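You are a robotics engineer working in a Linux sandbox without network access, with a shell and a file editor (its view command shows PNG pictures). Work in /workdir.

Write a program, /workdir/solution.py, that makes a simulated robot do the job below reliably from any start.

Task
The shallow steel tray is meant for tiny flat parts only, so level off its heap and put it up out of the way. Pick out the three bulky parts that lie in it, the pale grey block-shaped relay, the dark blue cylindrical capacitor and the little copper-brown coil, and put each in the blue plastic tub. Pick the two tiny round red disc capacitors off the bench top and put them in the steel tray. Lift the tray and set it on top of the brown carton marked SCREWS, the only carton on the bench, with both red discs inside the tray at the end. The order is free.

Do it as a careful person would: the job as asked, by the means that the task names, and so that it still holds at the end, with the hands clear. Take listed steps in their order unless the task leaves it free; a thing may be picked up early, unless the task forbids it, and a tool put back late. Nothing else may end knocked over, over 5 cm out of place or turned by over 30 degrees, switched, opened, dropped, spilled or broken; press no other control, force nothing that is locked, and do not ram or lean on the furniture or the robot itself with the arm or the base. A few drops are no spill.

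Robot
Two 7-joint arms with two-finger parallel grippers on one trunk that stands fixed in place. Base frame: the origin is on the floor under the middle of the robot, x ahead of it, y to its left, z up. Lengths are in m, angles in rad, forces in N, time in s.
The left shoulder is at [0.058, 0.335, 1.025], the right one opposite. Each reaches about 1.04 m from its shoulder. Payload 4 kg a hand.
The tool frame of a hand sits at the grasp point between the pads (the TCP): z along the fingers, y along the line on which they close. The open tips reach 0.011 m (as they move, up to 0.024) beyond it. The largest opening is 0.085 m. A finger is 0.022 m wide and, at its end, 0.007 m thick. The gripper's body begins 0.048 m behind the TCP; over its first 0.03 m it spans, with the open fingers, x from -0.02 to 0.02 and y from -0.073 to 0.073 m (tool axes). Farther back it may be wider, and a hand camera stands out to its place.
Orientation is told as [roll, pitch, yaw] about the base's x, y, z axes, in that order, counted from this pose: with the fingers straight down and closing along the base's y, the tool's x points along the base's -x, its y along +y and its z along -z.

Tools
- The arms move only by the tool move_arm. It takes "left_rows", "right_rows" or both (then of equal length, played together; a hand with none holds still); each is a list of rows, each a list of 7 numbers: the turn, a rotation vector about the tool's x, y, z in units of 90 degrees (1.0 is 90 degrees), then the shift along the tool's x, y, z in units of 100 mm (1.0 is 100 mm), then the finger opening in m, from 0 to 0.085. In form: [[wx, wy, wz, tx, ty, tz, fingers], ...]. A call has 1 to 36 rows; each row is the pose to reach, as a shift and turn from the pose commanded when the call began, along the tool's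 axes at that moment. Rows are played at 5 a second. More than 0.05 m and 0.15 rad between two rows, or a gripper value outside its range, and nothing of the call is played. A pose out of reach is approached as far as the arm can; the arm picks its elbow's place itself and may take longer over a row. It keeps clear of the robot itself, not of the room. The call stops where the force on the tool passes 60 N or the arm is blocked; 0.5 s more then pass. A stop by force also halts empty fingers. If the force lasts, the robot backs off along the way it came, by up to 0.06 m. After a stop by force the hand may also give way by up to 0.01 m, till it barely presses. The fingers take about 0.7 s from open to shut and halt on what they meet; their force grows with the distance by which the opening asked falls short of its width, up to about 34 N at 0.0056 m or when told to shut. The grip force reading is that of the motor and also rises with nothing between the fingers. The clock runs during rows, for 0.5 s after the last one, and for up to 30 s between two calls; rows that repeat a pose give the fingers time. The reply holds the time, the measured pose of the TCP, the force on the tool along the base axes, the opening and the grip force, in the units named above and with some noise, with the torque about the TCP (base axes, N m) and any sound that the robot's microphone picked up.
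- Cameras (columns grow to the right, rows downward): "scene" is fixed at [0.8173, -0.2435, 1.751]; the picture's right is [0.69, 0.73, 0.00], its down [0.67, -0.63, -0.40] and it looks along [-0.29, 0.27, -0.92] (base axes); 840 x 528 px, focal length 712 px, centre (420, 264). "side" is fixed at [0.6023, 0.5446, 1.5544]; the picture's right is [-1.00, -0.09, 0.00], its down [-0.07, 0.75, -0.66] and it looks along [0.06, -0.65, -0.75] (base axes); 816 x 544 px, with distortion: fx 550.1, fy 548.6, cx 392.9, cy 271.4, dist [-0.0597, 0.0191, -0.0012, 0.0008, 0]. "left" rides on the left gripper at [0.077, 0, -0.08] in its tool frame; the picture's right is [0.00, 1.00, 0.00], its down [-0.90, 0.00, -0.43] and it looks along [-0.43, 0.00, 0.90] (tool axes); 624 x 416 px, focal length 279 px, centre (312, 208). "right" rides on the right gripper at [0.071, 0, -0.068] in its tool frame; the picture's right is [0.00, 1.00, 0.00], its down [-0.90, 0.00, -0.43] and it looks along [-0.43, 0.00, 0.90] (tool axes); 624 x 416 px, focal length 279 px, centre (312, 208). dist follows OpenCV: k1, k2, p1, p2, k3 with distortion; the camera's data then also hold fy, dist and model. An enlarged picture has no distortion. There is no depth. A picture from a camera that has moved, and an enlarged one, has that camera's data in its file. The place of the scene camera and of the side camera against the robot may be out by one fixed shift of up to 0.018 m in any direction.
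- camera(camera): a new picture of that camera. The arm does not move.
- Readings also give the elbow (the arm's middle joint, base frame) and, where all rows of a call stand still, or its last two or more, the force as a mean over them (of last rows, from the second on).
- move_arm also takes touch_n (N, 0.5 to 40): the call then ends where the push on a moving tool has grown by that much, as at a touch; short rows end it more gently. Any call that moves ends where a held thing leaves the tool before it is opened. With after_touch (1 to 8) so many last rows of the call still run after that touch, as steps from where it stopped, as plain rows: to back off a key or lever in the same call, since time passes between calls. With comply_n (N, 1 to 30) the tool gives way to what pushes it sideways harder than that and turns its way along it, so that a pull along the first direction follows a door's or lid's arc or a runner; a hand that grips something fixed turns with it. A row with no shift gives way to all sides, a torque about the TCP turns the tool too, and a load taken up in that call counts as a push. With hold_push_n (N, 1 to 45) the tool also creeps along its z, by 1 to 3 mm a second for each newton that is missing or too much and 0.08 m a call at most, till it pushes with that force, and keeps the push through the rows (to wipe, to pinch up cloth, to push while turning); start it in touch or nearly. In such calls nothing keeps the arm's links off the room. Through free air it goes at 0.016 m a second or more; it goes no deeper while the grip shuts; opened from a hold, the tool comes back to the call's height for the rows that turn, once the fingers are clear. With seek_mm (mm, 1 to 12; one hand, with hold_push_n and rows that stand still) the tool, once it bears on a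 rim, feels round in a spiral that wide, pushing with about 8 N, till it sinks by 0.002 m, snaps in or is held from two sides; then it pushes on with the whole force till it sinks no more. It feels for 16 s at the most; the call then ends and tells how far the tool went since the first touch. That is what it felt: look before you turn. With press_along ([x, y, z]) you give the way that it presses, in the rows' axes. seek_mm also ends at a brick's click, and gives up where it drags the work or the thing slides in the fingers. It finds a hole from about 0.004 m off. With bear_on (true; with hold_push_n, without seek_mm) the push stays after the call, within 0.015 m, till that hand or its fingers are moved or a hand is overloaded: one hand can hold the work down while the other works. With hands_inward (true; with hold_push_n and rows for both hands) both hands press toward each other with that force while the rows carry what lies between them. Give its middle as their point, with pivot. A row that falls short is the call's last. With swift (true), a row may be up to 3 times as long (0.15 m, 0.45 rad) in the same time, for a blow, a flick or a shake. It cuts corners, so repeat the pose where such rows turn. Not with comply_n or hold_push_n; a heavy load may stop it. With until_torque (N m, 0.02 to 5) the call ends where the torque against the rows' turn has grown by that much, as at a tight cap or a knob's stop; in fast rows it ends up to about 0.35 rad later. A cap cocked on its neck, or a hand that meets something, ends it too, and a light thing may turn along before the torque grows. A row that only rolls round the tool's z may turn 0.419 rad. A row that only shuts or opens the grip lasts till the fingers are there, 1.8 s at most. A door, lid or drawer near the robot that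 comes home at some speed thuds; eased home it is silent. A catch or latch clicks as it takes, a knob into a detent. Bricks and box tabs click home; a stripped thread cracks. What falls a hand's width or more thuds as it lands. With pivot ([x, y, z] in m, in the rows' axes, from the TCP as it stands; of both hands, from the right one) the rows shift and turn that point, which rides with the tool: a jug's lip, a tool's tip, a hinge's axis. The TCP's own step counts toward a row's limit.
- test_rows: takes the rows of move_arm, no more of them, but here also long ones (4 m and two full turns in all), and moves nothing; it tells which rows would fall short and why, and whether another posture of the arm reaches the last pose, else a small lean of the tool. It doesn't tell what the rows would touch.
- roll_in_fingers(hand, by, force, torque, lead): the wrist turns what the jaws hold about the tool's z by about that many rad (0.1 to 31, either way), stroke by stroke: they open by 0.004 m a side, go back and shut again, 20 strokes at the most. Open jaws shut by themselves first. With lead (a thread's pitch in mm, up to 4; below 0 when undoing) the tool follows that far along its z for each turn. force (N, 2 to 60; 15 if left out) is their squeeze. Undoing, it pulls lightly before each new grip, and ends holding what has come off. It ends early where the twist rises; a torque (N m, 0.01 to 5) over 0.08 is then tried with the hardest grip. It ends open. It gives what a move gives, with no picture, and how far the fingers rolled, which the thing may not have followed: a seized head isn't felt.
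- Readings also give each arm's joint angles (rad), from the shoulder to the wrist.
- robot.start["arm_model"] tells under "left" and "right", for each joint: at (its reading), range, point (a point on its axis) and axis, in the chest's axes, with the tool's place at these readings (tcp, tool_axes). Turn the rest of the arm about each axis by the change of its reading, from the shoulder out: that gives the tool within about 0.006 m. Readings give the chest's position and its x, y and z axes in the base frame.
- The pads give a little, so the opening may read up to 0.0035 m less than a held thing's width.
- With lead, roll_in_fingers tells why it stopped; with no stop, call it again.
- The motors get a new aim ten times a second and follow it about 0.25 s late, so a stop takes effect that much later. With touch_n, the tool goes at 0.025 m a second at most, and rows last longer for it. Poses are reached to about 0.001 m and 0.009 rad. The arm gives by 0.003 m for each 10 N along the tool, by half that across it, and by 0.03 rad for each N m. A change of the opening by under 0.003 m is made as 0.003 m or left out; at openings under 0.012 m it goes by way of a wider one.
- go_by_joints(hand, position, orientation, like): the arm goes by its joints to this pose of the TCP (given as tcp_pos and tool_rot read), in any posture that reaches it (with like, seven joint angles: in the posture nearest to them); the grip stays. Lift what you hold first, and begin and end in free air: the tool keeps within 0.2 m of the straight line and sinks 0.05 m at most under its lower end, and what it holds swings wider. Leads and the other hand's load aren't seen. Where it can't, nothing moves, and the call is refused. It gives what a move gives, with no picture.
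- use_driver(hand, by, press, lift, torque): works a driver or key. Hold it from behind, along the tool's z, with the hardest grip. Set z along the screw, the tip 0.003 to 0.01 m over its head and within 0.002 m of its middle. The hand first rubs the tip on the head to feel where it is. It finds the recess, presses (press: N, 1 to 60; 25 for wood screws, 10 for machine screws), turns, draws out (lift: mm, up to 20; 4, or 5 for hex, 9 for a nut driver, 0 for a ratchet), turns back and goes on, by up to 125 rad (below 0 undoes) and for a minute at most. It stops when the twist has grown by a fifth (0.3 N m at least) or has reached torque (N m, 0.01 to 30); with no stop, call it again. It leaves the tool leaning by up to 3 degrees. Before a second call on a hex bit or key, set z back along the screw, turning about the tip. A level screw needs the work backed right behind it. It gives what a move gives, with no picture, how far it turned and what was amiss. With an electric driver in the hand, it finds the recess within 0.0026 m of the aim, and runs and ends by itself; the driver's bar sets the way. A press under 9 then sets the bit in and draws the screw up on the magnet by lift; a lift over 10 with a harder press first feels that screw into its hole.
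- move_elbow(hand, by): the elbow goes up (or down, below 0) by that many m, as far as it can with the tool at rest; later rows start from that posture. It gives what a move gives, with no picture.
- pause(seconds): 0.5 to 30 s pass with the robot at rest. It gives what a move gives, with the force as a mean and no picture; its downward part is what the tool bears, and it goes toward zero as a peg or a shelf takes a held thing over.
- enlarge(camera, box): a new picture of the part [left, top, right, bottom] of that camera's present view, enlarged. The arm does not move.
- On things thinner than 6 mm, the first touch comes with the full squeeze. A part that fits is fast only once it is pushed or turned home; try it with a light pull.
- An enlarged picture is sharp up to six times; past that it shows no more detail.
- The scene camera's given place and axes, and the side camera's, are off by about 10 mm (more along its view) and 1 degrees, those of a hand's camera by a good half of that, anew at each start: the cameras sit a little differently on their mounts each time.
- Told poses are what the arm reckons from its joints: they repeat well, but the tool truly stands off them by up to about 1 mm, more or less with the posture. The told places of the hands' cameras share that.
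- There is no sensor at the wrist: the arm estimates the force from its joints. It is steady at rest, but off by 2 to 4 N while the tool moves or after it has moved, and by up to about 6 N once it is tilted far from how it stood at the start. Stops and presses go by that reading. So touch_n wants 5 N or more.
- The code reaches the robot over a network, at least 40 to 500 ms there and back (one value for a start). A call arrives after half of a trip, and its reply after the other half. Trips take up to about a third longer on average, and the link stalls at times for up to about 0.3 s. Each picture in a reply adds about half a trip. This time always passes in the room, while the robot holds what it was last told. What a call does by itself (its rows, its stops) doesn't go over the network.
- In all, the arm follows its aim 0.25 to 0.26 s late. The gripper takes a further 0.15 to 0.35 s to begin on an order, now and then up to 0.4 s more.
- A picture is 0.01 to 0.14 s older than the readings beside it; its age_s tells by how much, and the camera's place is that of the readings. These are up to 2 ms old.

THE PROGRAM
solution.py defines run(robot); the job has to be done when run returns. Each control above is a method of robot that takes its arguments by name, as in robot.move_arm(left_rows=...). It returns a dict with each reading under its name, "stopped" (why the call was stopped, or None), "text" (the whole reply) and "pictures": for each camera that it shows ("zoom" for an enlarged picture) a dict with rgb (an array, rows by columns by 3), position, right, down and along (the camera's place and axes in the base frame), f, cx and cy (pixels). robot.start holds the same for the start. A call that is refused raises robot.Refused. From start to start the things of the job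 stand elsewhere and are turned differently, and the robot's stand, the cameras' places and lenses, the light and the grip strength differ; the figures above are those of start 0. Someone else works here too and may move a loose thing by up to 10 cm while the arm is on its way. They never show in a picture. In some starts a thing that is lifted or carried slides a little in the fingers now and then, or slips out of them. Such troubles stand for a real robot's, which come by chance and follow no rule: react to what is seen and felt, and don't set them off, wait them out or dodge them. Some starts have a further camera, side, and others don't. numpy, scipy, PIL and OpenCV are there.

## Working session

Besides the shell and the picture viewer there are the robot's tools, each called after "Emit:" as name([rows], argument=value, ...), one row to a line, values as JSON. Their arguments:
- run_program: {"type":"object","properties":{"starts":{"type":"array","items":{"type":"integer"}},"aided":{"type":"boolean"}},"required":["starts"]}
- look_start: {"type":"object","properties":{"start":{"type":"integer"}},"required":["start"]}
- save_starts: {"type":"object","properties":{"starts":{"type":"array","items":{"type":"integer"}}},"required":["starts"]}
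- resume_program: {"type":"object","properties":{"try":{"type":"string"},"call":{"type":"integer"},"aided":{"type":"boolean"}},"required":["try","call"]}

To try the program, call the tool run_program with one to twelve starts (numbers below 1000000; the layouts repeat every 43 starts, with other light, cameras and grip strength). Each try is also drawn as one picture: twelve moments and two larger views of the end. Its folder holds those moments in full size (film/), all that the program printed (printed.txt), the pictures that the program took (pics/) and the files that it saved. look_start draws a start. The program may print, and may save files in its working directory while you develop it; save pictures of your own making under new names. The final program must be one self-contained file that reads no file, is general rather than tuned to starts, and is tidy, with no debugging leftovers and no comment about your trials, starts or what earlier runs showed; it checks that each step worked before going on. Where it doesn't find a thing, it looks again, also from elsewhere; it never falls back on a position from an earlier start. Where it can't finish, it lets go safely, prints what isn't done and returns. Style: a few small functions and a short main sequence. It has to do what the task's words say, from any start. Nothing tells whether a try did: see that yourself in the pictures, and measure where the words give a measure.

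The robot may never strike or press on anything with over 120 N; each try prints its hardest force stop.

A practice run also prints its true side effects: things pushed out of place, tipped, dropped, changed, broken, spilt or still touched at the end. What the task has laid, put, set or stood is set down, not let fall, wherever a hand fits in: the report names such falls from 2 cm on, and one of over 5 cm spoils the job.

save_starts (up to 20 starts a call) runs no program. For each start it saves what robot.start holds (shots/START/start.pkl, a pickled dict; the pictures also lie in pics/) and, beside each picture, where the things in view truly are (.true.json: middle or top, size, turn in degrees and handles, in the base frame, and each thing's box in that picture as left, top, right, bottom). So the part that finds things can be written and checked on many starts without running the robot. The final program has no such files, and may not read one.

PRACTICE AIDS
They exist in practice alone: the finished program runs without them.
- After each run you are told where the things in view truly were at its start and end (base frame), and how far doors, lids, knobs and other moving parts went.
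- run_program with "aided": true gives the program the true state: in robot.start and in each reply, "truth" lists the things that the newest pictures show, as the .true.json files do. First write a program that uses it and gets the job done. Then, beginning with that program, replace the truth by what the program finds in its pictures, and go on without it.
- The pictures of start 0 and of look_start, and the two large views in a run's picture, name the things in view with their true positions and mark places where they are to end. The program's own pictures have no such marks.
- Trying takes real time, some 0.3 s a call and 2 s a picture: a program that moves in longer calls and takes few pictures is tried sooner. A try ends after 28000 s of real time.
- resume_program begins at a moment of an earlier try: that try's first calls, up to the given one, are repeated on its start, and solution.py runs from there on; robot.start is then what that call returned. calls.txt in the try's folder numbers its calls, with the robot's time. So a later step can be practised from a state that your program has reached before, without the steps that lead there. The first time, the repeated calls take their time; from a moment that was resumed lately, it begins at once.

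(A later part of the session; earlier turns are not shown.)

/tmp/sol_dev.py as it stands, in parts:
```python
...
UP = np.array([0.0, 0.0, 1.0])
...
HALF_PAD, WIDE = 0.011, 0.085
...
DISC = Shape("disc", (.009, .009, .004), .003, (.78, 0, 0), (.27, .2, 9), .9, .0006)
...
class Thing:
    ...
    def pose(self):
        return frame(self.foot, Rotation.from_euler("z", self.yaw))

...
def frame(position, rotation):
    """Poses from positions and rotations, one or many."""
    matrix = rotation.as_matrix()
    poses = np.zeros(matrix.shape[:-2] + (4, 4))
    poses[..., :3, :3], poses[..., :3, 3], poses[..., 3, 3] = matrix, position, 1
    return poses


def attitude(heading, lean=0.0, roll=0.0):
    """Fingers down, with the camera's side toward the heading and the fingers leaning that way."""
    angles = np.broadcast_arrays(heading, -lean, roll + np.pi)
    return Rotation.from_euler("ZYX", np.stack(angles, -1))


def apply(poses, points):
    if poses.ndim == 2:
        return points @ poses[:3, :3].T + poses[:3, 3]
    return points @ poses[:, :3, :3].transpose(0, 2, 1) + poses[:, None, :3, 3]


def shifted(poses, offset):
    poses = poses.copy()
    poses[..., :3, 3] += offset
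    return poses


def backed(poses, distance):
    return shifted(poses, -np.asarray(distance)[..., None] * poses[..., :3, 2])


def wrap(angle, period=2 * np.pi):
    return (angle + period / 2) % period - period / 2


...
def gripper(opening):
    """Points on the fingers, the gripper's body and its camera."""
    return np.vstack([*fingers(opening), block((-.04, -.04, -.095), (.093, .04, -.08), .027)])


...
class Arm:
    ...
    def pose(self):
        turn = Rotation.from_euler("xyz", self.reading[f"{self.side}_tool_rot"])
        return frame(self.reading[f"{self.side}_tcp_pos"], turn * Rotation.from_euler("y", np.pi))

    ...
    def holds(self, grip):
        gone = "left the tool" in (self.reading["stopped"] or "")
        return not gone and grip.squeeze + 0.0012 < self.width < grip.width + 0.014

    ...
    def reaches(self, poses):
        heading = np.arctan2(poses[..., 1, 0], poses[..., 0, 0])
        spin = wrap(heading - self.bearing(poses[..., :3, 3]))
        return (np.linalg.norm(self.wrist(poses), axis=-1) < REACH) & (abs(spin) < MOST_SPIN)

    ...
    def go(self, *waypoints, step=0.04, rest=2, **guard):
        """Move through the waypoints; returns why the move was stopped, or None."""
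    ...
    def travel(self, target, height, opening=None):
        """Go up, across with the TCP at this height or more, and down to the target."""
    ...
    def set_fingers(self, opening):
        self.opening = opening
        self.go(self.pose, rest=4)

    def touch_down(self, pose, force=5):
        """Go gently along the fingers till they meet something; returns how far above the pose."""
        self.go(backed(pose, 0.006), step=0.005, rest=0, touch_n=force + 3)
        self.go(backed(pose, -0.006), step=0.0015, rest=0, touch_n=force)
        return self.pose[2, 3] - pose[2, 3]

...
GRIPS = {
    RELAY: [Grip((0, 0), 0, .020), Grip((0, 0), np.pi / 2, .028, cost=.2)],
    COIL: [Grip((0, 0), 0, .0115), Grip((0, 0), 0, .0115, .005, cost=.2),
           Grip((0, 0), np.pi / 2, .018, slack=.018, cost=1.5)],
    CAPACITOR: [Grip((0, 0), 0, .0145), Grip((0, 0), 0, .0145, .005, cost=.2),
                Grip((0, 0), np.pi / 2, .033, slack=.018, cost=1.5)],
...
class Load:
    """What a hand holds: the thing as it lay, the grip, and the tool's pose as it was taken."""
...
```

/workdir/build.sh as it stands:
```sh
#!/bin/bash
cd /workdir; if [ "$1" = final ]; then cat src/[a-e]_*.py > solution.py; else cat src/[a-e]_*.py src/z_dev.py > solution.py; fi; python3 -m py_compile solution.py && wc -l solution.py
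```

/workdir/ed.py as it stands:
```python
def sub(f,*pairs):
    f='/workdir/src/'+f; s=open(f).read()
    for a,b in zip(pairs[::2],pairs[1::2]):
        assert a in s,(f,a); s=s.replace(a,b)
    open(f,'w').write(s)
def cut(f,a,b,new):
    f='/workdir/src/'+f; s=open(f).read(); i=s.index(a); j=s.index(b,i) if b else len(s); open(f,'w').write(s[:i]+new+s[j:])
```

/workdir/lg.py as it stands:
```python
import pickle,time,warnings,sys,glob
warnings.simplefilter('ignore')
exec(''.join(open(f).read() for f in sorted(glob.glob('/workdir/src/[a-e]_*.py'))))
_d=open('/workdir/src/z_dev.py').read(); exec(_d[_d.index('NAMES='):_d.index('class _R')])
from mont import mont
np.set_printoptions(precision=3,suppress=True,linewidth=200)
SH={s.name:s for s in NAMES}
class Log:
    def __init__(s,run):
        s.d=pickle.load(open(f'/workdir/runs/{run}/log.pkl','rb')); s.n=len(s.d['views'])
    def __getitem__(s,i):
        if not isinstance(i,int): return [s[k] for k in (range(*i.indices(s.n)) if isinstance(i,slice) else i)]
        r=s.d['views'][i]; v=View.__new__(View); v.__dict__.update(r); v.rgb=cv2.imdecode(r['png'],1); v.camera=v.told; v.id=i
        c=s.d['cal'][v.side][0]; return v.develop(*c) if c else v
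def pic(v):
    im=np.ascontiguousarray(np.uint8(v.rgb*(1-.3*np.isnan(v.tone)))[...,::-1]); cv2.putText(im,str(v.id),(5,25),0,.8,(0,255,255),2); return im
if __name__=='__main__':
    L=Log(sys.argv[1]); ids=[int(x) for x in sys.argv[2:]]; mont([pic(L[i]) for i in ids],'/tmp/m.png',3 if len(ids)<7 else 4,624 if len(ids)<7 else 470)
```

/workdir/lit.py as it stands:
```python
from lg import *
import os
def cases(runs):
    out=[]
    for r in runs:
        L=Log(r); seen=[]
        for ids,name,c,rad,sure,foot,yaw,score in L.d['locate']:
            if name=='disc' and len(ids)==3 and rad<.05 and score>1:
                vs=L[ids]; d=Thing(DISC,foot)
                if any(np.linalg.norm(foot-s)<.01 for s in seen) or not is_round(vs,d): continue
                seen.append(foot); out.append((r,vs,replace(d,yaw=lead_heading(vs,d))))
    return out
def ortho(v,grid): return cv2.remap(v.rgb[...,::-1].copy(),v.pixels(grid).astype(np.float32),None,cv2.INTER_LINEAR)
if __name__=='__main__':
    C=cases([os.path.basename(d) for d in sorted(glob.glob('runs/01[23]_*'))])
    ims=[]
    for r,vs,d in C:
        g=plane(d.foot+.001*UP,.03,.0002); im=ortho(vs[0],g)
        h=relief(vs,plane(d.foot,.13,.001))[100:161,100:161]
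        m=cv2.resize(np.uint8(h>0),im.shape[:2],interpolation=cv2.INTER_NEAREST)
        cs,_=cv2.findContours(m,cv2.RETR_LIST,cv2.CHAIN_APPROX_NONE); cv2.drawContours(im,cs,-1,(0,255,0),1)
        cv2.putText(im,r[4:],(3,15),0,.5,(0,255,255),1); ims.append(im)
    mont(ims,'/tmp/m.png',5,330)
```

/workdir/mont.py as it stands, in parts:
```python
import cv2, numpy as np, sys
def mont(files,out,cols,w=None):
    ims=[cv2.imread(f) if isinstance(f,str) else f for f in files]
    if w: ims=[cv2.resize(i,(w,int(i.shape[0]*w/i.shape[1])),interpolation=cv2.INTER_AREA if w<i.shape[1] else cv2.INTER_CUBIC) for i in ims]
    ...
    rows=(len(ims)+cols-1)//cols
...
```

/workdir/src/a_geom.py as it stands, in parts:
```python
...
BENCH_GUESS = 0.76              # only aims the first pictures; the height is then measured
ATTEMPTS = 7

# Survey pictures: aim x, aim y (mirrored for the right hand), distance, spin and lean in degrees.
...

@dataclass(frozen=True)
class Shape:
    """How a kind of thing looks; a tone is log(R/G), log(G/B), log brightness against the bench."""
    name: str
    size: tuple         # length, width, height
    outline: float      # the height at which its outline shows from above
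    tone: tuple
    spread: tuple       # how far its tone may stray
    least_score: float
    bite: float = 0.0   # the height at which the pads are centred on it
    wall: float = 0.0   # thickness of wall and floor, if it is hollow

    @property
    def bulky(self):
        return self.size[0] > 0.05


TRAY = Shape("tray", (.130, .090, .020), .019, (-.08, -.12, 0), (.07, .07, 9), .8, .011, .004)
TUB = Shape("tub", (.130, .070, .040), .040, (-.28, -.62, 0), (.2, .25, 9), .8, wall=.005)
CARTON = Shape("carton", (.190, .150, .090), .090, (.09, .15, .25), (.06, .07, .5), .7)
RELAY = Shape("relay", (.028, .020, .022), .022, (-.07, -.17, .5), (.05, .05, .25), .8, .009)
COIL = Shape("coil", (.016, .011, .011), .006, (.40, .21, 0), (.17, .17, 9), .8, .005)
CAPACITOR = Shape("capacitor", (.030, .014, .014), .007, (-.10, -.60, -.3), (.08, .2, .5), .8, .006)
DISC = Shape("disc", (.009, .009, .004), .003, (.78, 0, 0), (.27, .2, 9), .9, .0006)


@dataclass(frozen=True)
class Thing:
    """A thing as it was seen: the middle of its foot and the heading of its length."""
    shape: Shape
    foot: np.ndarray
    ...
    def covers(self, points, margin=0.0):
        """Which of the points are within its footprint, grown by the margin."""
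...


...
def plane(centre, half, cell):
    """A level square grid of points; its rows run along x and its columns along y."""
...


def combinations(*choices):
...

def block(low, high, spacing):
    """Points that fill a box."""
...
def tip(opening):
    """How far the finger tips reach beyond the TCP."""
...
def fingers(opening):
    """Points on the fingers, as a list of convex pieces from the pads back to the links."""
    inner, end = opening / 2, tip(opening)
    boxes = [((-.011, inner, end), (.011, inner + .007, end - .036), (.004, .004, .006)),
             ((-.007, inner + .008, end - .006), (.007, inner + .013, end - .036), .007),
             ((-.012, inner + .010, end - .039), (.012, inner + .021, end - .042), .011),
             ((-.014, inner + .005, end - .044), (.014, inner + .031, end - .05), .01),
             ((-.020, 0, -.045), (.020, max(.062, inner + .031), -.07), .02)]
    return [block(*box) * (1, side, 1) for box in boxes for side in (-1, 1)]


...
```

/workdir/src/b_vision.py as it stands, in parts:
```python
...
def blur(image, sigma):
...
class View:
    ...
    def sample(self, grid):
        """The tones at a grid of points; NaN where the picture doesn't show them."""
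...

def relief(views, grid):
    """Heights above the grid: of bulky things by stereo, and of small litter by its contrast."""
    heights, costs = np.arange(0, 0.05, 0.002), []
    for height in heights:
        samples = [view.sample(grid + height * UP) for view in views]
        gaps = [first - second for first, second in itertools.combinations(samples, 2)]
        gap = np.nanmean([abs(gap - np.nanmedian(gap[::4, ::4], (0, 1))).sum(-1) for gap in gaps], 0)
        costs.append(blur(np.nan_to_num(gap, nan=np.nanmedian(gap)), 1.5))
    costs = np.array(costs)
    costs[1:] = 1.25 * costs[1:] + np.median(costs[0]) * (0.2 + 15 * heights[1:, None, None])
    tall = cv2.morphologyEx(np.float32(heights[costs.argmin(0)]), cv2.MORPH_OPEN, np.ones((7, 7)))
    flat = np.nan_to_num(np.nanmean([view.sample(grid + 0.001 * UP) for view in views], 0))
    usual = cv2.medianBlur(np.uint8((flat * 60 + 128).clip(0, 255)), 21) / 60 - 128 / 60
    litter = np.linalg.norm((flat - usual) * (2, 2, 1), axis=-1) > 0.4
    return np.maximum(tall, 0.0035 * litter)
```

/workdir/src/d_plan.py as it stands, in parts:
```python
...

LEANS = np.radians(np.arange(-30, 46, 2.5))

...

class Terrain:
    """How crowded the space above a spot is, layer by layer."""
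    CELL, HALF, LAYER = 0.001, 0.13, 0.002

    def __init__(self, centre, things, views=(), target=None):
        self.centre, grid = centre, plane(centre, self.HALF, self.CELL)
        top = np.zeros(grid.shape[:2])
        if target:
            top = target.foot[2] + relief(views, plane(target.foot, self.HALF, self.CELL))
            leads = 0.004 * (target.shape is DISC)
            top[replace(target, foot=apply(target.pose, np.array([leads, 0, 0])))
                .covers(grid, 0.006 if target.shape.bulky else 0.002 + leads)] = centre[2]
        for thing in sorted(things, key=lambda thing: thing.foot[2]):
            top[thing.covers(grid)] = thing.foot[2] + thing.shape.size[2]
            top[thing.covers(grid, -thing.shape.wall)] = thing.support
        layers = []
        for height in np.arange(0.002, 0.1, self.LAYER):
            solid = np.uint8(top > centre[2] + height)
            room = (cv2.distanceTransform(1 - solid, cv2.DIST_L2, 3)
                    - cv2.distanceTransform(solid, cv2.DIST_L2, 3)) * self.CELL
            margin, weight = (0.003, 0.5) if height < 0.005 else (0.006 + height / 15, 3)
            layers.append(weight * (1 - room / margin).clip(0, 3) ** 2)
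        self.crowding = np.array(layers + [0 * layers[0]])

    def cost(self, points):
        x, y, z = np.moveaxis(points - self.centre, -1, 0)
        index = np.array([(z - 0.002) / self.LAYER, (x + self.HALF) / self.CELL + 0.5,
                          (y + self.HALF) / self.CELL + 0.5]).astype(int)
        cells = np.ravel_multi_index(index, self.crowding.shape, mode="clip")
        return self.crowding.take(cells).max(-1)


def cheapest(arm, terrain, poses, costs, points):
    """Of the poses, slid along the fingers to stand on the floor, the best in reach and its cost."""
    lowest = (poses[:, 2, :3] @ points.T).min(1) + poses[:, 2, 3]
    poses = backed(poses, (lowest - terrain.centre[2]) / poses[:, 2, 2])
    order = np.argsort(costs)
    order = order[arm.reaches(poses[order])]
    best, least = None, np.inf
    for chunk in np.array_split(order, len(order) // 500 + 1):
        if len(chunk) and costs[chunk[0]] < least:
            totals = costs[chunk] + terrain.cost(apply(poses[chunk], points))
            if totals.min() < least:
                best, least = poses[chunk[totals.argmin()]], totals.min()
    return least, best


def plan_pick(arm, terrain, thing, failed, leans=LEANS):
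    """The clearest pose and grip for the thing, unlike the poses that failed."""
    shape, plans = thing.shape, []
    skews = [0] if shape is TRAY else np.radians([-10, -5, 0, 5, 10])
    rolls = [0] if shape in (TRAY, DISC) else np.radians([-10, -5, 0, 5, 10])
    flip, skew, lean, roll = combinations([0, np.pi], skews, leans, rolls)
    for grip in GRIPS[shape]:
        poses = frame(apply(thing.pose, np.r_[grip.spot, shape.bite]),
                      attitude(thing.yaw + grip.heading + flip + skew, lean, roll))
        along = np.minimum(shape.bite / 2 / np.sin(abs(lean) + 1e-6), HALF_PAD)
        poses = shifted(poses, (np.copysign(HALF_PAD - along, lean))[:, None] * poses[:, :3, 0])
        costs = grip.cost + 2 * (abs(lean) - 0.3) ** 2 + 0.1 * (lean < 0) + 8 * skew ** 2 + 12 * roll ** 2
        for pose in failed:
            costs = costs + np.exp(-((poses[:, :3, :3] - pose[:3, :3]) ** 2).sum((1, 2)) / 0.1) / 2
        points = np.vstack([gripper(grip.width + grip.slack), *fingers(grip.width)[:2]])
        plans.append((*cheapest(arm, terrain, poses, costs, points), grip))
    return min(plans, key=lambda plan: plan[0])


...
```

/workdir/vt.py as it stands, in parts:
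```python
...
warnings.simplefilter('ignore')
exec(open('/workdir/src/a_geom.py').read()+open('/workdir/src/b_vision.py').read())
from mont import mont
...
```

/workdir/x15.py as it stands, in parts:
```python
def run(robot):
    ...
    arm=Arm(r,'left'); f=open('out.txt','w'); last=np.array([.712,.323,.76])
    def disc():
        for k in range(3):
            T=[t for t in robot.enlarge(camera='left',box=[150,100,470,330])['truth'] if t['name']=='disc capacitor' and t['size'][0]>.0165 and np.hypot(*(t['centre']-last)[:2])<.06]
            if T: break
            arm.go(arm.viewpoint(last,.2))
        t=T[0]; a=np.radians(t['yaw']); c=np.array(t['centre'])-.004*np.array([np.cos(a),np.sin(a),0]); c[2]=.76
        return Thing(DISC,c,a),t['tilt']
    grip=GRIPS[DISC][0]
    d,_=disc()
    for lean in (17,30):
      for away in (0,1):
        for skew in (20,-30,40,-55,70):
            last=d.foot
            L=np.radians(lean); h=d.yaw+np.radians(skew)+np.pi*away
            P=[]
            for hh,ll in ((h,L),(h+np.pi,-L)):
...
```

View /tmp/m.png

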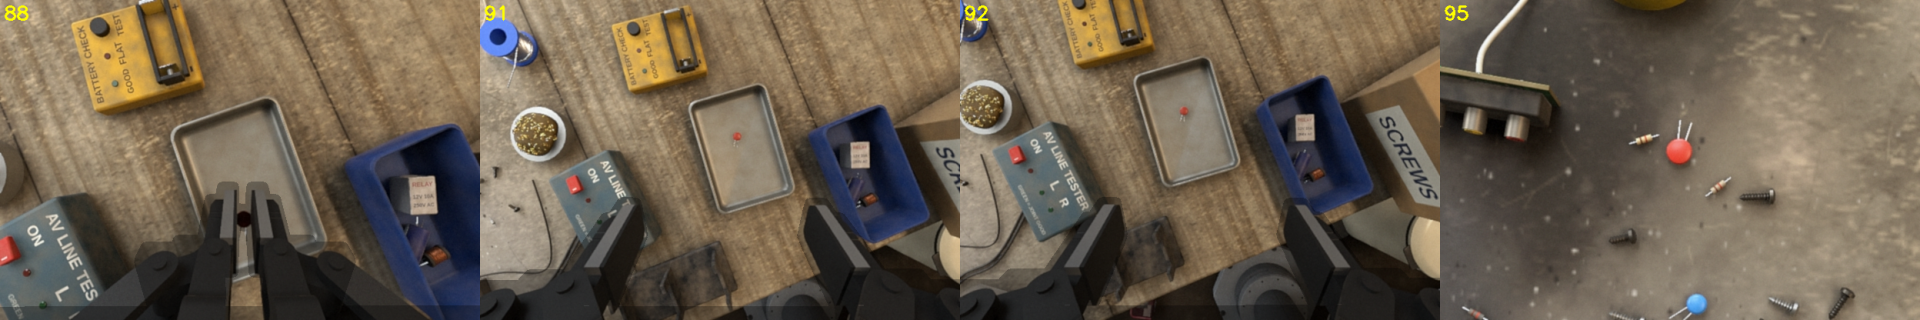

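```bash
cd /workdir && python3 lg.py 013_start20 96 97 100 && python3 - <<'E'
from lg import *
L=Log('013_start20')
for i in range(100,L.n):
    r=[(t['name'],t['centre'],t['yaw']) for t in L.d['views'][i]['truth'] if t['name']=='resistor']
    if r: print(i,r)
E
ls runs/013_start20/film; grep -n "\[26[3-9]\|\[27[0-4]" runs/013_start20/dev.txt | head -3; sed -n 265,275p runs/013_start20/calls.txt
```

```text
100 [('resistor', [0.863, 0.363, 0.761], -50.0), ('resistor', [0.886, 0.395, 0.761], -72.0)]
00_0s.png
01_25s.png
02_57s.png
03_84s.png
04_109s.png
05_142s.png
06_169s.png
07_218s.png
08_276s.png
09_344s.png
10_430s.png
11_517s.png
160:[263 416s] is_round True cpu 0.0
161:[263 416s] lead_heading disc 1.24 @(0.876 0.378 0.759 352) err(-0.3 -0.7 2) cpu 0.0
163:[263 416s] plan_pick disc cost 0.32 (0.871 0.379 0.785) h-8 l35 r-0 w0.0090 spot (0, 0) cpu 0.0
265 420.2 s move_arm
266 421.6 s move_arm
267 421.7 s enlarge
268 424.6 s move_arm
269 427.1 s move_arm
270 428.3 s move_arm
271 430.3 s move_arm
272 432.1 s move_arm
273 438.4 s move_arm
274 438.4 s camera
275 441.5 s move_arm
```

View /tmp/m.png

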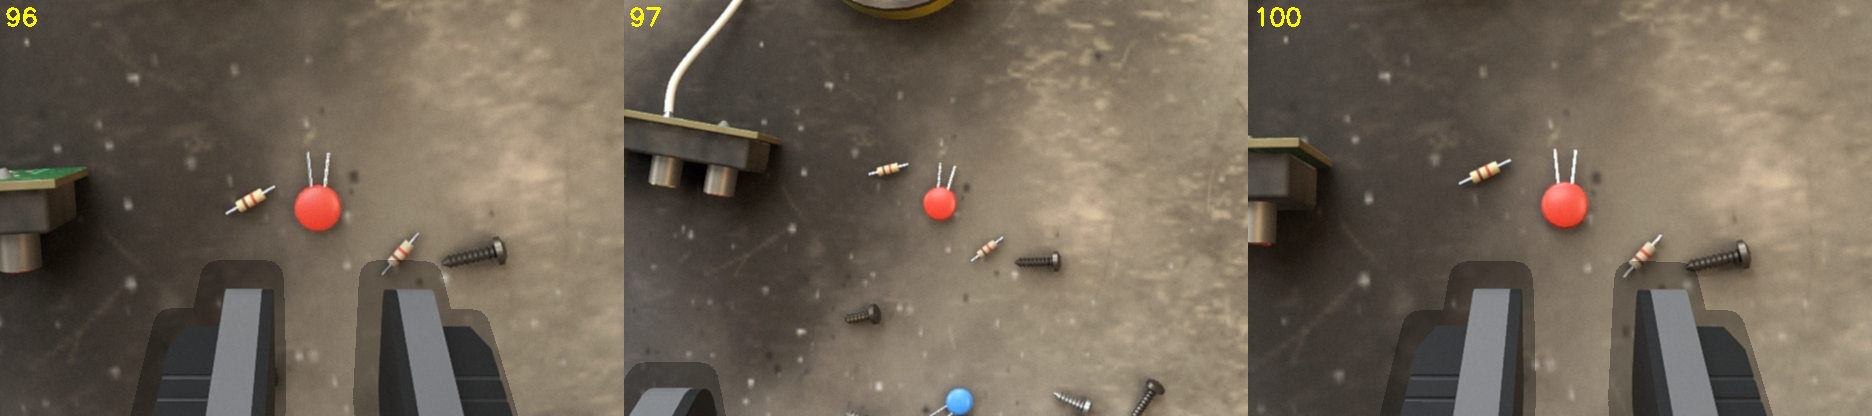

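```bash
cd /workdir && cat > solution.py <<'E'
import numpy as np, cv2
def run(robot):
    robot.move_arm(left_rows=[[0,0,0,0,0,-.2*i,.006] for i in (1,2,3)])
    o=robot.enlarge(camera='left',box=[180,120,440,300])
    cv2.imwrite('m.png',o['pictures']['zoom']['rgb'][...,::-1])
    print([(x['name'],x['centre'],x['yaw'],x['tilt']) for x in o['truth'] if x['name']=='resistor'])
    print(' '*2500)
E
```

```text
(no output)
```

Emit:
resume_program(try="013_start20", call=272, aided=true)

```text
start 20: the program ran to its end; ended at 434 s after 2 calls; force stops 0; side effects: resistor was pushed out of place; disc cap is still touched; picture: runs/016_start20/film.png
truly, at the start (base frame, m): relay middle [0.77, 0.04, 0.775], turned 180.0 degrees; blue parts tub middle [0.65, -0.075, 0.78], turned 180.0 degrees; capacitor middle [0.692, 0.044, 0.771], turned -90.0 degrees; choke coil middle [0.734, 0.038, 0.77], turned 180.0 degrees; disc capacitor middle [0.78, 0.278, 0.764], turned 91.0 degrees; parts tray middle [0.73, 0.04, 0.77], turned 175.0 degrees; disc capacitor middle [0.88, 0.379, 0.762], turned -11.0 degrees; spares box middle [0.623, -0.238, 0.805], turned -173.0 degrees; mains switch middle [0.528, -0.234, 0.637], turned to 10.0 degrees (shut -10.0, open 10.0); iron rest middle [0.615, 0.17, 0.782], turned -92.0 degrees; far socket switch middle [0.573, 0.395, 0.798], turned to -10.0 degrees (shut -10.0, open 10.0); black plug adapter middle [0.564, 0.451, 0.812], turned -120.0 degrees; heat sink middle [0.624, 0.334, 0.775], turned -130.0 degrees; middle socket switch middle [0.596, 0.433, 0.798], turned to -10.0 degrees (shut -10.0, open 10.0); extension board middle [0.579, 0.442, 0.778], turned -120.0 degrees; orange iron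 plug middle [0.59, 0.484, 0.808], turned -120.0 degrees
truly, at the end (base frame, m): relay middle [0.676, -0.075, 0.775], turned -111.0 degrees; blue parts tub middle [0.655, -0.074, 0.78], turned -180.0 degrees; capacitor middle [0.64, -0.063, 0.771], turned 134.0 degrees; choke coil middle [0.62, -0.069, 0.77], turned -86.0 degrees; disc capacitor middle [0.744, 0.04, 0.766], turned 147.0 degrees; parts tray middle [0.732, 0.039, 0.77], turned 173.0 degrees; disc capacitor middle [0.846, 0.382, 0.824], turned -11.0 degrees; spares box middle [0.623, -0.238, 0.805], turned -173.0 degrees; disc capacitor middle [0.813, 0.372, 0.762], turned 130.0 degrees; screw middle [0.809, 0.396, 0.762], turned 75.0 degrees; resistor middle [0.863, 0.363, 0.761], turned -50.0 degrees; screw middle [0.86, 0.348, 0.762], turned 95.0 degrees; resistor middle [0.886, 0.395, 0.761], turned -72.0 degrees; screw middle [0.818, 0.335, 0.762], turned 70.0 degrees; screw middle [0.819, 0.313, 0.762], turned 150.0 degrees; disc capacitor middle [0.767, 0.399, 0.762], turned -171.0 degrees
truly, parts that move: mains switch turns from -10 (shut) to 10 (open) degrees: 10 at the start, 10 to 10 on the way, 10 at the end; far socket switch turns from -10 (shut) to 10 (open) degrees: -10 at the start, -10 to -10 on the way, -10 at the end; middle socket switch turns from -10 (shut) to 10 (open) degrees: -10 at the start, -10 to -10 on the way, -10 at the end; near socket switch turns from -10 (shut) to 10 (open) degrees: -10 at the start, -10 to -10 on the way, -10 at the end; sprung battery contact slides from 0 (shut) to 4 (open) mm: -0 at the start, -0 to -0 on the way, -0 at the end; black test button slides from 0 (shut) to 1 (open) mm: -0 at the start, -0 to -0 on the way, -0 at the end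; tester switch turns from -10 (shut) to 10 (open) degrees: -10 at the start, -10 to -10 on the way, -10 at the end; red slider slides from 0 (shut) to 12 (open) mm: -0 at the start, -0 to -0 on the way, -0 at the end
```

```bash
cd /workdir && head -1 runs/016_start20/printed.txt; ./build.sh
```

```text
[('resistor', [0.863, 0.363, 0.761], -50.0, 0), ('resistor', [0.886, 0.395, 0.761], -72.0, 90)]
986 solution.py
```

View /workdir/runs/016_start20/m.png

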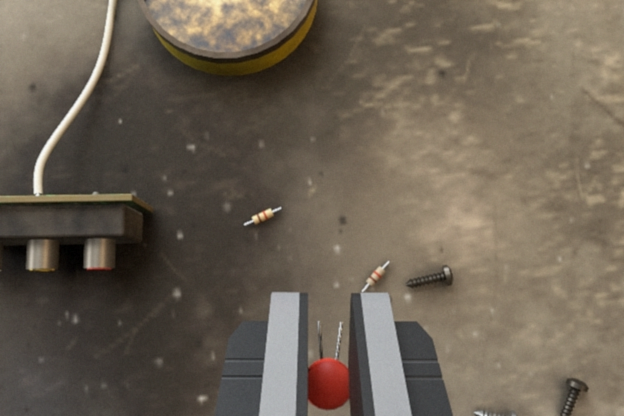

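```bash
cd /workdir
python3 - <<'E'
from lg import *
import os,collections
S=collections.defaultdict(set); P={}
for d in sorted(glob.glob('runs/01[23]_*')):
    L=Log(os.path.basename(d))
    for v in L.d['views']:
        for t in v['truth']:
            if max(t['size'])<.035: S[t['name']].add((tuple(t['size']),tuple(t['foot_top_z']),t['tilt']))
for k,v in S.items(): print(k,len(v),sorted(v)[:9])
E
```

```text
Traceback (most recent call last):
  File "<stdin>", line 8, in <module>
KeyError: 'size'
```

```bash
cd /workdir && python3 - <<'E'
from lg import *
import os,collections
S=collections.defaultdict(set); P={}
for d in sorted(glob.glob('runs/01[23]_*')):
    L=Log(os.path.basename(d))
    for v in L.d['views']:
        for t in v['truth']:
            if 'size' in t and 'tilt' in t and max(t['size'])<.028: S[t['name']].add((tuple(t['size']),t['foot_top_z'][1]))
for k,v in S.items(): print(k,len(v),sorted(v)[:7])
E
```

```text
choke coil 12 [((0.024, 0.011, 0.012), 0.776), ((0.024, 0.011, 0.012), 0.777), ((0.024, 0.011, 0.012), 0.778), ((0.024, 0.011, 0.012), 0.779), ((0.024, 0.011, 0.012), 0.83), ((0.024, 0.011, 0.012), 0.835), ((0.024, 0.011, 0.012), 0.836)]
disc capacitor 25 [((0.016, 0.009, 0.005), 0.765), ((0.017, 0.009, 0.005), 0.765), ((0.017, 0.009, 0.005), 0.767), ((0.017, 0.009, 0.005), 0.769), ((0.017, 0.009, 0.005), 0.77), ((0.017, 0.009, 0.005), 0.771), ((0.017, 0.009, 0.005), 0.773)]
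silver capacitor 1 [((0.018, 0.015, 0.015), 0.775)]
screw 8 [((0.007, 0.006, 0.006), 0.766), ((0.009, 0.006, 0.006), 0.766), ((0.01, 0.006, 0.006), 0.766), ((0.011, 0.006, 0.006), 0.766), ((0.012, 0.006, 0.006), 0.766), ((0.013, 0.006, 0.006), 0.766), ((0.014, 0.006, 0.006), 0.766)]
diode 1 [((0.009, 0.002, 0.003), 0.763)]
resistor 2 [((0.009, 0.002, 0.003), 0.762), ((0.009, 0.002, 0.003), 0.763)]
plastic shard 1 [((0.022, 0.023, 0.003), 0.763)]
long screw 1 [((0.022, 0.006, 0.005), 0.765)]
rosin crumb 1 [((0.005, 0.004, 0.002), 0.762)]
```

```bash
cd /workdir && grep -A3 'w0.0165' runs/013_start1/dev.txt | cut -c1-100; grep '0.0120 ->' runs/013_start1/dev.txt; python3 - <<'E'
s=open('x15.py').read()
i=s.index("    grip=GRIPS[DISC][0]")
s=s[:i]+'''    d,_=disc(); home=np.array([.716,.316,.76])
    tests=[('len',l,a,.024,.012) for l in (10,20,30,40) for a in (.0007,.0028)]+[('len',20,.0028,.021,.012),('len',30,.0028,.021,.012)]
    tests+=[('side',l,a,.0135,.006) for l in (17,30,42) for a in (-.001,.0007,.0025)]+[('side',10,.004,.0135,.006),('side',5,.006,.0135,.006)]
    for n,(kind,lean,along,op,sq) in enumerate(tests):
            last=d.foot; grip=GRIPS[DISC][kind=='len']
            L=np.radians(lean); P=[]
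            for fl in (0,np.pi):
              for ll in (L,-L):
                p=frame(apply(d.pose,np.r_[grip.spot,0]),attitude(d.yaw+grip.heading+fl,ll))
                u=p[:3,0]*(1,1,0); u/=np.linalg.norm(u)
                p=shifted(p,np.sign(ll)*(HALF_PAD*p[:3,0]+along*u)); pts=apply(p,gripper(op))
                p=backed(p,(pts[:,2].min()-.76)/p[2,2])
                if arm.reaches(p): P.append(p)
            if not P: print(kind,lean,'no reach',file=f); continue
            p=min(P,key=lambda p:abs(p[:3,:3]-arm.pose[:3,:3]).sum())
            arm.travel(backed(p,.03),.85,op); t=arm.touch_down(p); e=(np.linalg.inv(p)@arm.pose)[:2,3]*1000
            arm.go(backed(arm.pose,-.0005)); e2=(np.linalg.inv(p)@arm.pose)[:2,3]*1000; arm.set_fingers(sq); w=arm.width; g=arm.reading['left_grip_force']
            ok=arm.holds(grip)
            if ok:
                q=arm.pose; arm.load=Load(d,grip,q)
                arm.go(shifted(q,.01*UP),step=.005); arm.load and arm.go(shifted(q,(.03,0,.01)),shifted(q,home-d.foot+(0,0,.01)),step=.02)
                ok=arm.load is not None; w2=arm.width
                arm.go(shifted(q,home-d.foot+.0005*UP),step=.003)
            arm.load=None; arm.set_fingers(op); arm.go(backed(arm.pose,.05),step=.02)
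            d2,tilt=disc()
            print(kind,'lean',lean,'along',along,'open',op,'touch %.1f w %.4f f%.0f'%(t*1000,w,g),ok,'%.4f'%(w2 if ok else 0),'e',e.round(1),e2.round(1),'moved %.1f turned %.0f tilt %s'%(np.linalg.norm(d2.foot-(home if ok else d.foot))*1000,np.degrees(wrap(d2.yaw-d.yaw)),tilt),file=f,flush=True); d=d2
    print(' '*2500)
'''
open('x17.py','w').write(s)
E
cat src/[a-d]_*.py x17.py > solution.py
```

```text
[140 279s] plan_pick disc cost 0.56 (0.880 0.124 0.788) h4 l28 r-0 w0.0165 spot (0.004, 0) cpu 0.0
    v51+1 r0.02    disc 1.36 @(0.882 0.120 0.761 -180) err(0.7 -1.0 85)
[144 285s] confirm [ 0.  -0.3  0. ] cpu 0.0
[146 292s] touch_down -0.6 mm F[-0.3, -1.2, 0.1] cpu 0.0
[148 296s] set_fingers 0.0120 -> 0.0163 f22 cpu 0.0
```

Emit:
resume_program(try="013_start3", call=164, aided=true)

```text
start 3: the program ran to its end; ended at 735 s after 218 calls; force stops 0; side effects: diode was pushed out of place; picture: runs/017_start3/film.png
truly, at the start (base frame, m): relay middle [0.72, -0.01, 0.775], turned 180.0 degrees; blue parts tub middle [0.708, -0.122, 0.78], turned -176.0 degrees; capacitor middle [0.642, -0.006, 0.771], turned -90.0 degrees; choke coil middle [0.684, -0.012, 0.77], turned 180.0 degrees; disc capacitor middle [0.67, 0.409, 0.763], turned -139.0 degrees; parts tray middle [0.68, -0.01, 0.77], turned 175.0 degrees; disc capacitor middle [0.714, 0.32, 0.762], turned -70.0 degrees; spares box middle [0.701, -0.262, 0.805], turned -87.0 degrees; far socket switch middle [0.523, 0.345, 0.798], turned to -10.0 degrees (shut -10.0, open 10.0); black plug adapter middle [0.514, 0.401, 0.812], turned -120.0 degrees; middle socket switch middle [0.546, 0.383, 0.798], turned to -10.0 degrees (shut -10.0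, open 10.0); heat sink middle [0.574, 0.284, 0.775], turned -130.0 degrees; orange iron plug middle [0.54, 0.434, 0.808], turned -120.0 degrees; extension board middle [0.529, 0.392, 0.778], turned -120.0 degrees; near socket switch middle [0.567, 0.419, 0.798], turned to -10.0 degrees (shut -10.0, open 10.0); soldering iron middle [0.571, 0.349, 0.773], turned -123.0 degrees
truly, at the end (base frame, m): relay middle [0.671, -0.126, 0.775], turned -59.0 degrees; blue parts tub middle [0.707, -0.118, 0.78], turned -175.0 degrees; capacitor middle [0.727, -0.141, 0.771], turned -176.0 degrees; choke coil middle [0.742, -0.12, 0.77], turned 146.0 degrees; disc capacitor middle [0.67, 0.409, 0.763], turned -139.0 degrees; parts tray middle [0.683, -0.008, 0.77], turned 175.0 degrees; disc capacitor middle [0.713, 0.32, 0.762], turned 121.0 degrees; spares box middle [0.701, -0.262, 0.805], turned -87.0 degrees; diode middle [0.721, 0.288, 0.761], turned -159.0 degrees; screw middle [0.746, 0.324, 0.762], turned 93.0 degrees; screw middle [0.758, 0.292, 0.762], turned 20.0 degrees; disc capacitor middle [0.717, 0.349, 0.762], turned -171.0 degrees; disc capacitor middle [0.698, 0.344, 0.762], turned -110.0 degrees; disc capacitor middle [0.763, 0.322, 0.762], turned 130.0 degrees; screw middle [0.724, 0.26, 0.762], turned 40.0 degrees; screw middle [0.715, 0.359, 0.762], turned 55.0 degrees
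truly, parts that move: far socket switch turns from -10 (shut) to 10 (open) degrees: -10 at the start, -10 to -10 on the way, -10 at the end; middle socket switch turns from -10 (shut) to 10 (open) degrees: -10 at the start, -10 to -10 on the way, -10 at the end; near socket switch turns from -10 (shut) to 10 (open) degrees: -10 at the start, -10 to -10 on the way, -10 at the end; red slider slides from 0 (shut) to 12 (open) mm: -0 at the start, -0 to -0 on the way, -0 at the end
```

```bash
cd /workdir && cat runs/017_start3/out.txt; ./build.sh
```

```text
len lean 10 along 0.0007 open 0.024 touch 0.3 w 0.0165 f15 True 0.0165 e [0.4 0.5] [0.5 0.5] moved 1.8 turned 0 tilt 2
len lean 10 along 0.0028 open 0.024 touch 0.5 w 0.0116 f0 False 0.0000 e [0.1 0.3] [0.3 0.5] moved 3.6 turned 9 tilt 2
len lean 20 along 0.0007 open 0.024 touch 0.5 w 0.0165 f13 True 0.0165 e [ 0.3 -0.1] [0.5 0. ] moved 0.5 turned 1 tilt 2
len lean 20 along 0.0028 open 0.024 touch 0.3 w 0.0125 f0 False 0.0000 e [-0.3 -0.2] [-0.2 -0.2] moved 5.0 turned 17 tilt 2
len lean 30 along 0.0007 open 0.024 touch 0.3 w 0.0165 f14 True 0.0165 e [-0.1  0.2] [0.1 0.4] moved 1.3 turned 0 tilt 2
len lean 30 along 0.0028 open 0.024 touch 0.3 w 0.0165 f13 True 0.0165 e [0.8 0.7] [0.4 0.4] moved 1.1 turned 1 tilt 2
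len lean 40 along 0.0007 open 0.024 touch 0.2 w 0.0165 f14 False 0.0000 e [0.5 0.5] [ 0.3 -0.5] moved 2.2 turned 8 tilt 2
len lean 40 along 0.0028 open 0.024 touch 0.3 w 0.0116 f0 False 0.0000 e [0.2 0.6] [0.2 0.6] moved 12.0 turned 49 tilt 2
len lean 20 along 0.0028 open 0.021 touch 0.4 w 0.0104 f0 False 0.0000 e [0.3 0.6] [0.2 0.5] moved 13.9 turned 63 tilt 2
len lean 30 along 0.0028 open 0.021 touch 0.4 w 0.0165 f14 True 0.0165 e [0.5 0.3] [0.1 0.2] moved 0.9 turned 0 tilt 2
side lean 17 along -0.001 open 0.0135 touch 0.4 w 0.0093 f11 True 0.0093 e [-0.2  0.1] [-0.2 -0.1] moved 0.2 turned 0 tilt 2
side lean 17 along 0.0007 open 0.0135 touch 0.4 w 0.0093 f7 True 0.0093 e [0.4 0.3] [0.4 0.2] moved 1.1 turned -2 tilt 2
side lean 17 along 0.0025 open 0.0135 touch 0.5 w 0.0093 f12 True 0.0093 e [-0.1 -0.2] [ 0.  -0.3] moved 1.0 turned 0 tilt 2
side lean 30 along -0.001 open 0.0135 touch 0.3 w 0.0093 f7 True 0.0093 e [ 0.2 -0. ] [-0.2 -0.2] moved 0.9 turned 0 tilt 2
side lean 30 along 0.0007 open 0.0135 touch 0.3 w 0.0093 f7 True 0.0093 e [ 0.8 -0.2] [ 0.3 -0.2] moved 0.1 turned -1 tilt 2
side lean 30 along 0.0025 open 0.0135 touch 0.3 w 0.0049 f0 False 0.0000 e [ 0.4 -0.3] [ 0.1 -0.3] moved 7.4 turned 46 tilt 2
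side lean 42 along -0.001 open 0.0135 touch 0.1 w 0.0093 f16 True 0.0093 e [ 1.  -0.3] [0.4 0.1] moved 0.4 turned 0 tilt 2
side lean 42 along 0.0007 open 0.0135 touch 0.2 w 0.0093 f8 True 0.0093 e [ 1.3 -0.6] [ 0.9 -0.7] moved 1.1 turned 0 tilt 2
side lean 42 along 0.0025 open 0.0135 touch 0.3 w 0.0093 f13 True 0.0093 e [ 0.9 -0.7] [ 1.  -0.5] moved 0.4 turned 0 tilt 2
side lean 10 along 0.004 open 0.0135 touch 0.4 w 0.0043 f0 False 0.0000 e [ 0.1 -0.2] [ 0.1 -0.4] moved 1.4 turned 0 tilt 2
side lean 5 along 0.006 open 0.0135 touch 1.0 w 0.0067 f0 False 0.0000 e [ 0.9 -0.3] [ 0.9 -0.3] moved 0.0 turned 0 tilt 2
986 solution.py
```

```bash
cd /workdir
python3 - <<'E'
from ed import *
sub('a_geom.py',".9, .0006)",".9, .0002)",
"""    boxes = [((-.011, inner, end), (.011, inner + .007, end - .036), (.004, .004, .006)),
""","""    boxes = [((-.011, inner, end), (.011, inner + .007, end - .004), .002),
             ((-.011, inner, end - .004), (.011, inner + .007, end - .036), .007),
""")
cut('b_vision.py','def relief(',None,'''def relief(views, grid):
    """How high the bulky things stand above the grid, by stereo."""
    heights, costs = np.arange(0, 0.05, 0.002), []
    for height in heights:
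        samples = [view.sample(grid + height * UP) for view in views]
        gaps = [first - second for first, second in itertools.combinations(samples, 2)]
        gap = np.nanmean([abs(gap - np.nanmedian(gap[::4, ::4], (0, 1))).sum(-1) for gap in gaps], 0)
        costs.append(blur(np.nan_to_num(gap, nan=np.nanmedian(gap)), 1.5))
    costs = np.array(costs)
    costs[1:] = 1.25 * costs[1:] + np.median(costs[0]) * (0.2 + 15 * heights[1:, None, None])
    tall = cv2.morphologyEx(np.float32(heights[costs.argmin(0)]), cv2.MORPH_OPEN, np.ones((7, 7)))
    return tall * (tall > LITTER)


def litter(views, disc, grid):
    """Where small things lie round the disc: their edges are crisp, the bench's marks soft or tiny."""
    samples = [view.sample(grid + 0.0015 * UP) for view in views]
    detail = [blur(np.linalg.norm(tone - blur(tone, 1.5), axis=-1), 1.5) for tone in samples]
    ahead, aside, _ = np.moveaxis(apply(np.linalg.inv(disc.pose), grid), -1, 0)
    own = (np.hypot(ahead, aside) < 0.0066) | (abs(ahead - 0.007) < 0.007) & (abs(aside) < 0.0042)
    _, labels, stats, _ = cv2.connectedComponentsWithStats(np.uint8((np.nanmean(detail, 0) > 0.04) & ~own))
    areas = stats[labels, cv2.CC_STAT_AREA] * np.linalg.norm(grid[1, 0] - grid[0, 0]) ** 2
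    return (labels > 0) & (areas > 0.000009)
''')
sub('a_geom.py',"ATTEMPTS = 7\n","LITTER = 0.0065                 # screws and the like are no higher\nATTEMPTS = 7\n")
cut('d_plan.py','@dataclass(frozen=True)\nclass Grip','@dataclass(frozen=True)\nclass Load','''@dataclass(frozen=True)
class Grip:
    """A way to take a thing: the spot between the pads and their heading, in the thing's frame."""
    spot: tuple
    heading: float
    width: float
    slack: float = 0.010    # the fingers come down this much wider
    squeeze: float = 0.0    # the opening asked for to hold it
    cost: float = 0.0
    leans: tuple = (0, 0.8)


GRIPS = {
    RELAY: [Grip((0, 0), 0, .020), Grip((0, 0), np.pi / 2, .028, cost=.2)],
    COIL: [Grip((0, 0), 0, .0115), Grip((0, 0), 0, .0115, .005, cost=.2),
           Grip((0, 0), np.pi / 2, .018, slack=.018, cost=1.5)],
    CAPACITOR: [Grip((0, 0), 0, .0145), Grip((0, 0), 0, .0145, .005, cost=.2),
                Grip((0, 0), np.pi / 2, .033, slack=.018, cost=1.5)],
    DISC: [Grip((x, 0), 0, .009, slack, .006, cost + 250 * abs(x), (.17, .8))
           for x in (-.001, 0, .001) for slack, cost in ((.0065, 0), (.004, .15))]
    + [Grip((.004, 0), np.pi / 2, .0165, slack, .012, cost, (.17, .53))
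       for slack, cost in ((.0075, .5), (.0045, .7))],
    TRAY: [Grip((x, y), 0, .003, .014, cost=12 * abs(x))
           for x in (-.03, -.015, 0, .015, .03) for y in (-.043, .043)]
    + [Grip((x, y), np.pi / 2, .003, .014, cost=.4 + 12 * abs(y))
       for x in (-.063, .063) for y in (-.015, 0, .015)],
}


''')
cut('d_plan.py','class Terrain','def cheapest','''class Terrain:
    """How crowded the space above a spot is, in layers that are thinnest near the floor."""
    CELL, HALF, HEIGHT, LAYERS = 0.001, 0.13, 0.1, 60

    def __init__(self, centre, things, views=(), target=None):
        self.centre, grid = centre, plane(centre, self.HALF, self.CELL)
        top = np.zeros(grid.shape[:2])
        if target:
            top = relief(views, plane(target.foot, self.HALF, self.CELL))
            top[target.covers(grid, 0.006 if target.shape.bulky else 0.002)] = 0
            if target.shape is DISC:
                fine = plane(target.foot, self.HALF, self.CELL / 3)
                top = np.maximum(top, LITTER * litter(views, target, fine)[::3, ::3])
            top = top + target.foot[2]
        for thing in sorted(things, key=lambda thing: thing.foot[2]):
            top[thing.covers(grid)] = thing.foot[2] + thing.shape.size[2]
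            top[thing.covers(grid, -thing.shape.wall)] = thing.support
        layers = []
        for height in self.HEIGHT * (np.arange(self.LAYERS) / self.LAYERS) ** 2:
            solid = np.uint8(top > centre[2] + max(height, 0.002))
            room = (cv2.distanceTransform(1 - solid, cv2.DIST_L2, 3)
                    - cv2.distanceTransform(solid, cv2.DIST_L2, 3)) * self.CELL
            margin = 0.003 if height < LITTER else 0.005 + height / 20
            weight = 0.4 if LITTER / 2.3 < height < LITTER else 3
            layers.append(weight * (1 - room / margin).clip(0, 3) ** 2)
        self.crowding = np.array(layers + [0 * layers[0]])

    def cost(self, points):
        x, y, z = np.moveaxis(points - self.centre, -1, 0)
        index = np.array([np.sqrt(abs(z) / self.HEIGHT) * self.LAYERS,
                          (x + self.HALF) / self.CELL + 0.5, (y + self.HALF) / self.CELL + 0.5])
        cells = np.ravel_multi_index(index.astype(int), self.crowding.shape, mode="clip")
        return self.crowding.take(cells).max(-1)


''')
sub('d_plan.py',"""    flip, skew, lean, roll = combinations([0, np.pi], skews, leans, rolls)
    for grip in GRIPS[shape]:
""","""    for grip in GRIPS[shape]:
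        fit = leans[(grip.leans[0] <= abs(leans)) & (abs(leans) <= grip.leans[1])]
        flip, skew, lean, roll = combinations([0, np.pi], skews, fit, rolls)
""","*fingers(grip.width)[:2]]","*fingers(grip.width)[:4]]","np.radians(np.arange(-30, 46, 2.5))","np.radians(np.arange(-42.5, 46, 2.5))")
E
cat > lit3.py <<'E'
from lit import *
import lg
HS={'screw':.006}
def boxes(truth,d):
    o={}
    for t in truth:
        if 'size' in t and 'yaw' in t and 'foot_top_z' in t and max(t['size'])<.035 and 0.0055<np.hypot(*(t['centre']-d.foot)[:2])<.06: o[tuple(t['centre'])]=t
    return list(o.values())
def clearance(pts,t):
    a=np.radians(t['yaw']); p=(pts-t['centre'])@Rotation.from_euler('z',a).as_matrix()
    return np.linalg.norm((abs(p)-np.array(t['size'])/2).clip(0),axis=1).min()
class A(Arm):
    def __init__(s,side='left'): s.sign=1 if side=='left' else -1; s.shoulder=np.array([.058,.335*s.sign,1.025])
def show(C,only=None):
  ims=[]
  for r,vs,d in C:
    t0=time.time(); T=Terrain(d.foot,[],vs,d); c,p,g=plan_pick(A(),T,d,[]); t0=time.time()-t0
    G=plane(d.foot+.001*UP,.03,.0002); im=ortho(vs[0],G)
    for lay,col in ((3,(0,255,0)),(20,(255,255,0))):
        m=cv2.resize(np.uint8(T.crowding[lay]>3)[100:161,100:161],(305,305),interpolation=cv2.INTER_NEAREST)[2:-2,2:-2]
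        cs,_=cv2.findContours(m,cv2.RETR_LIST,cv2.CHAIN_APPROX_NONE); cv2.drawContours(im,cs,-1,col,1)
    if p is None: print(r,'NO PLAN'); continue
    pts=apply(p,np.vstack([gripper(g.width+g.slack),*fingers(g.width)[:4]]))
    for q in pts[pts[:,2]<d.foot[2]+.0065]:
        cv2.circle(im,tuple(int(x) for x in ((q-d.foot)[1::-1]/.0002+150)),1,(0,0,255) if q[2]<d.foot[2]+.003 else (255,0,0),-1)
    dense=np.vstack([block((-.011,g.width/2,tip(g.width)),(.011,(g.width+g.slack)/2+.007,tip(g.width)-.012),.0005)*(1,s,1) for s in(1,-1)]+[gripper(g.width+g.slack)])
    dense=apply(p,dense); dense[:,2]+=.76-d.foot[2]
    cl=sorted((clearance(dense,t),t['name']) for t in boxes([t for v in vs for t in v.truth],d))
    h,l,_=Rotation.from_matrix(p[:3,:3]*(1,-1,-1)).as_euler('ZYX',degrees=True)
    txt='%s c%.2f l%.0f w%.0f+%.0f'%(r[4:],c,-l,g.width*1e3,g.slack*1e3); t2='%.1f %s'%(cl[0][0]*1e3,cl[0][1]) if cl else ''
    if only and c<only and not (cl and cl[0][0]<.003): continue
    print(txt,t2,'%.1fs'%t0)
    cv2.putText(im,txt,(3,15),0,.5,(0,255,255),1);cv2.putText(im,t2,(3,295),0,.5,(0,255,255),1); ims.append(im)
  mont(ims,'/tmp/m.png',6,301)
if __name__=='__main__':
    show(cases([os.path.basename(d) for a in sys.argv[2:] for d in sorted(glob.glob('runs/%s*'%a))]),float(sys.argv[1]))
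E
python3 lit3.py 0 012 013
```

```text
start0 c0.00 l17 w9+6 24.5 diode 0.6s
start1 c0.56 l28 w16+8  0.5s
start1 c0.02 l22 w9+6 4.5 screw 0.5s
start11 c1.00 l42 w9+4 23.6 screw 0.6s
start11 c0.25 l35 w9+6  0.6s
start12 c0.00 l18 w9+6 16.3 screw 0.6s
start12 c0.05 l12 w9+6  0.6s
start20 c0.50 l17 w16+8 7.6 screw 0.5s
start20 c5.90 l35 w9+6 0.5 resistor 0.5s
start3 c0.02 l22 w9+6 12.4 diode 0.5s
start3 c1.82 l25 w9+4 1.5 rosin crumb 0.5s
start30 c0.51 l20 w16+8 3.4 diode 0.5s
start30 c0.00 l17 w9+6  0.5s
```

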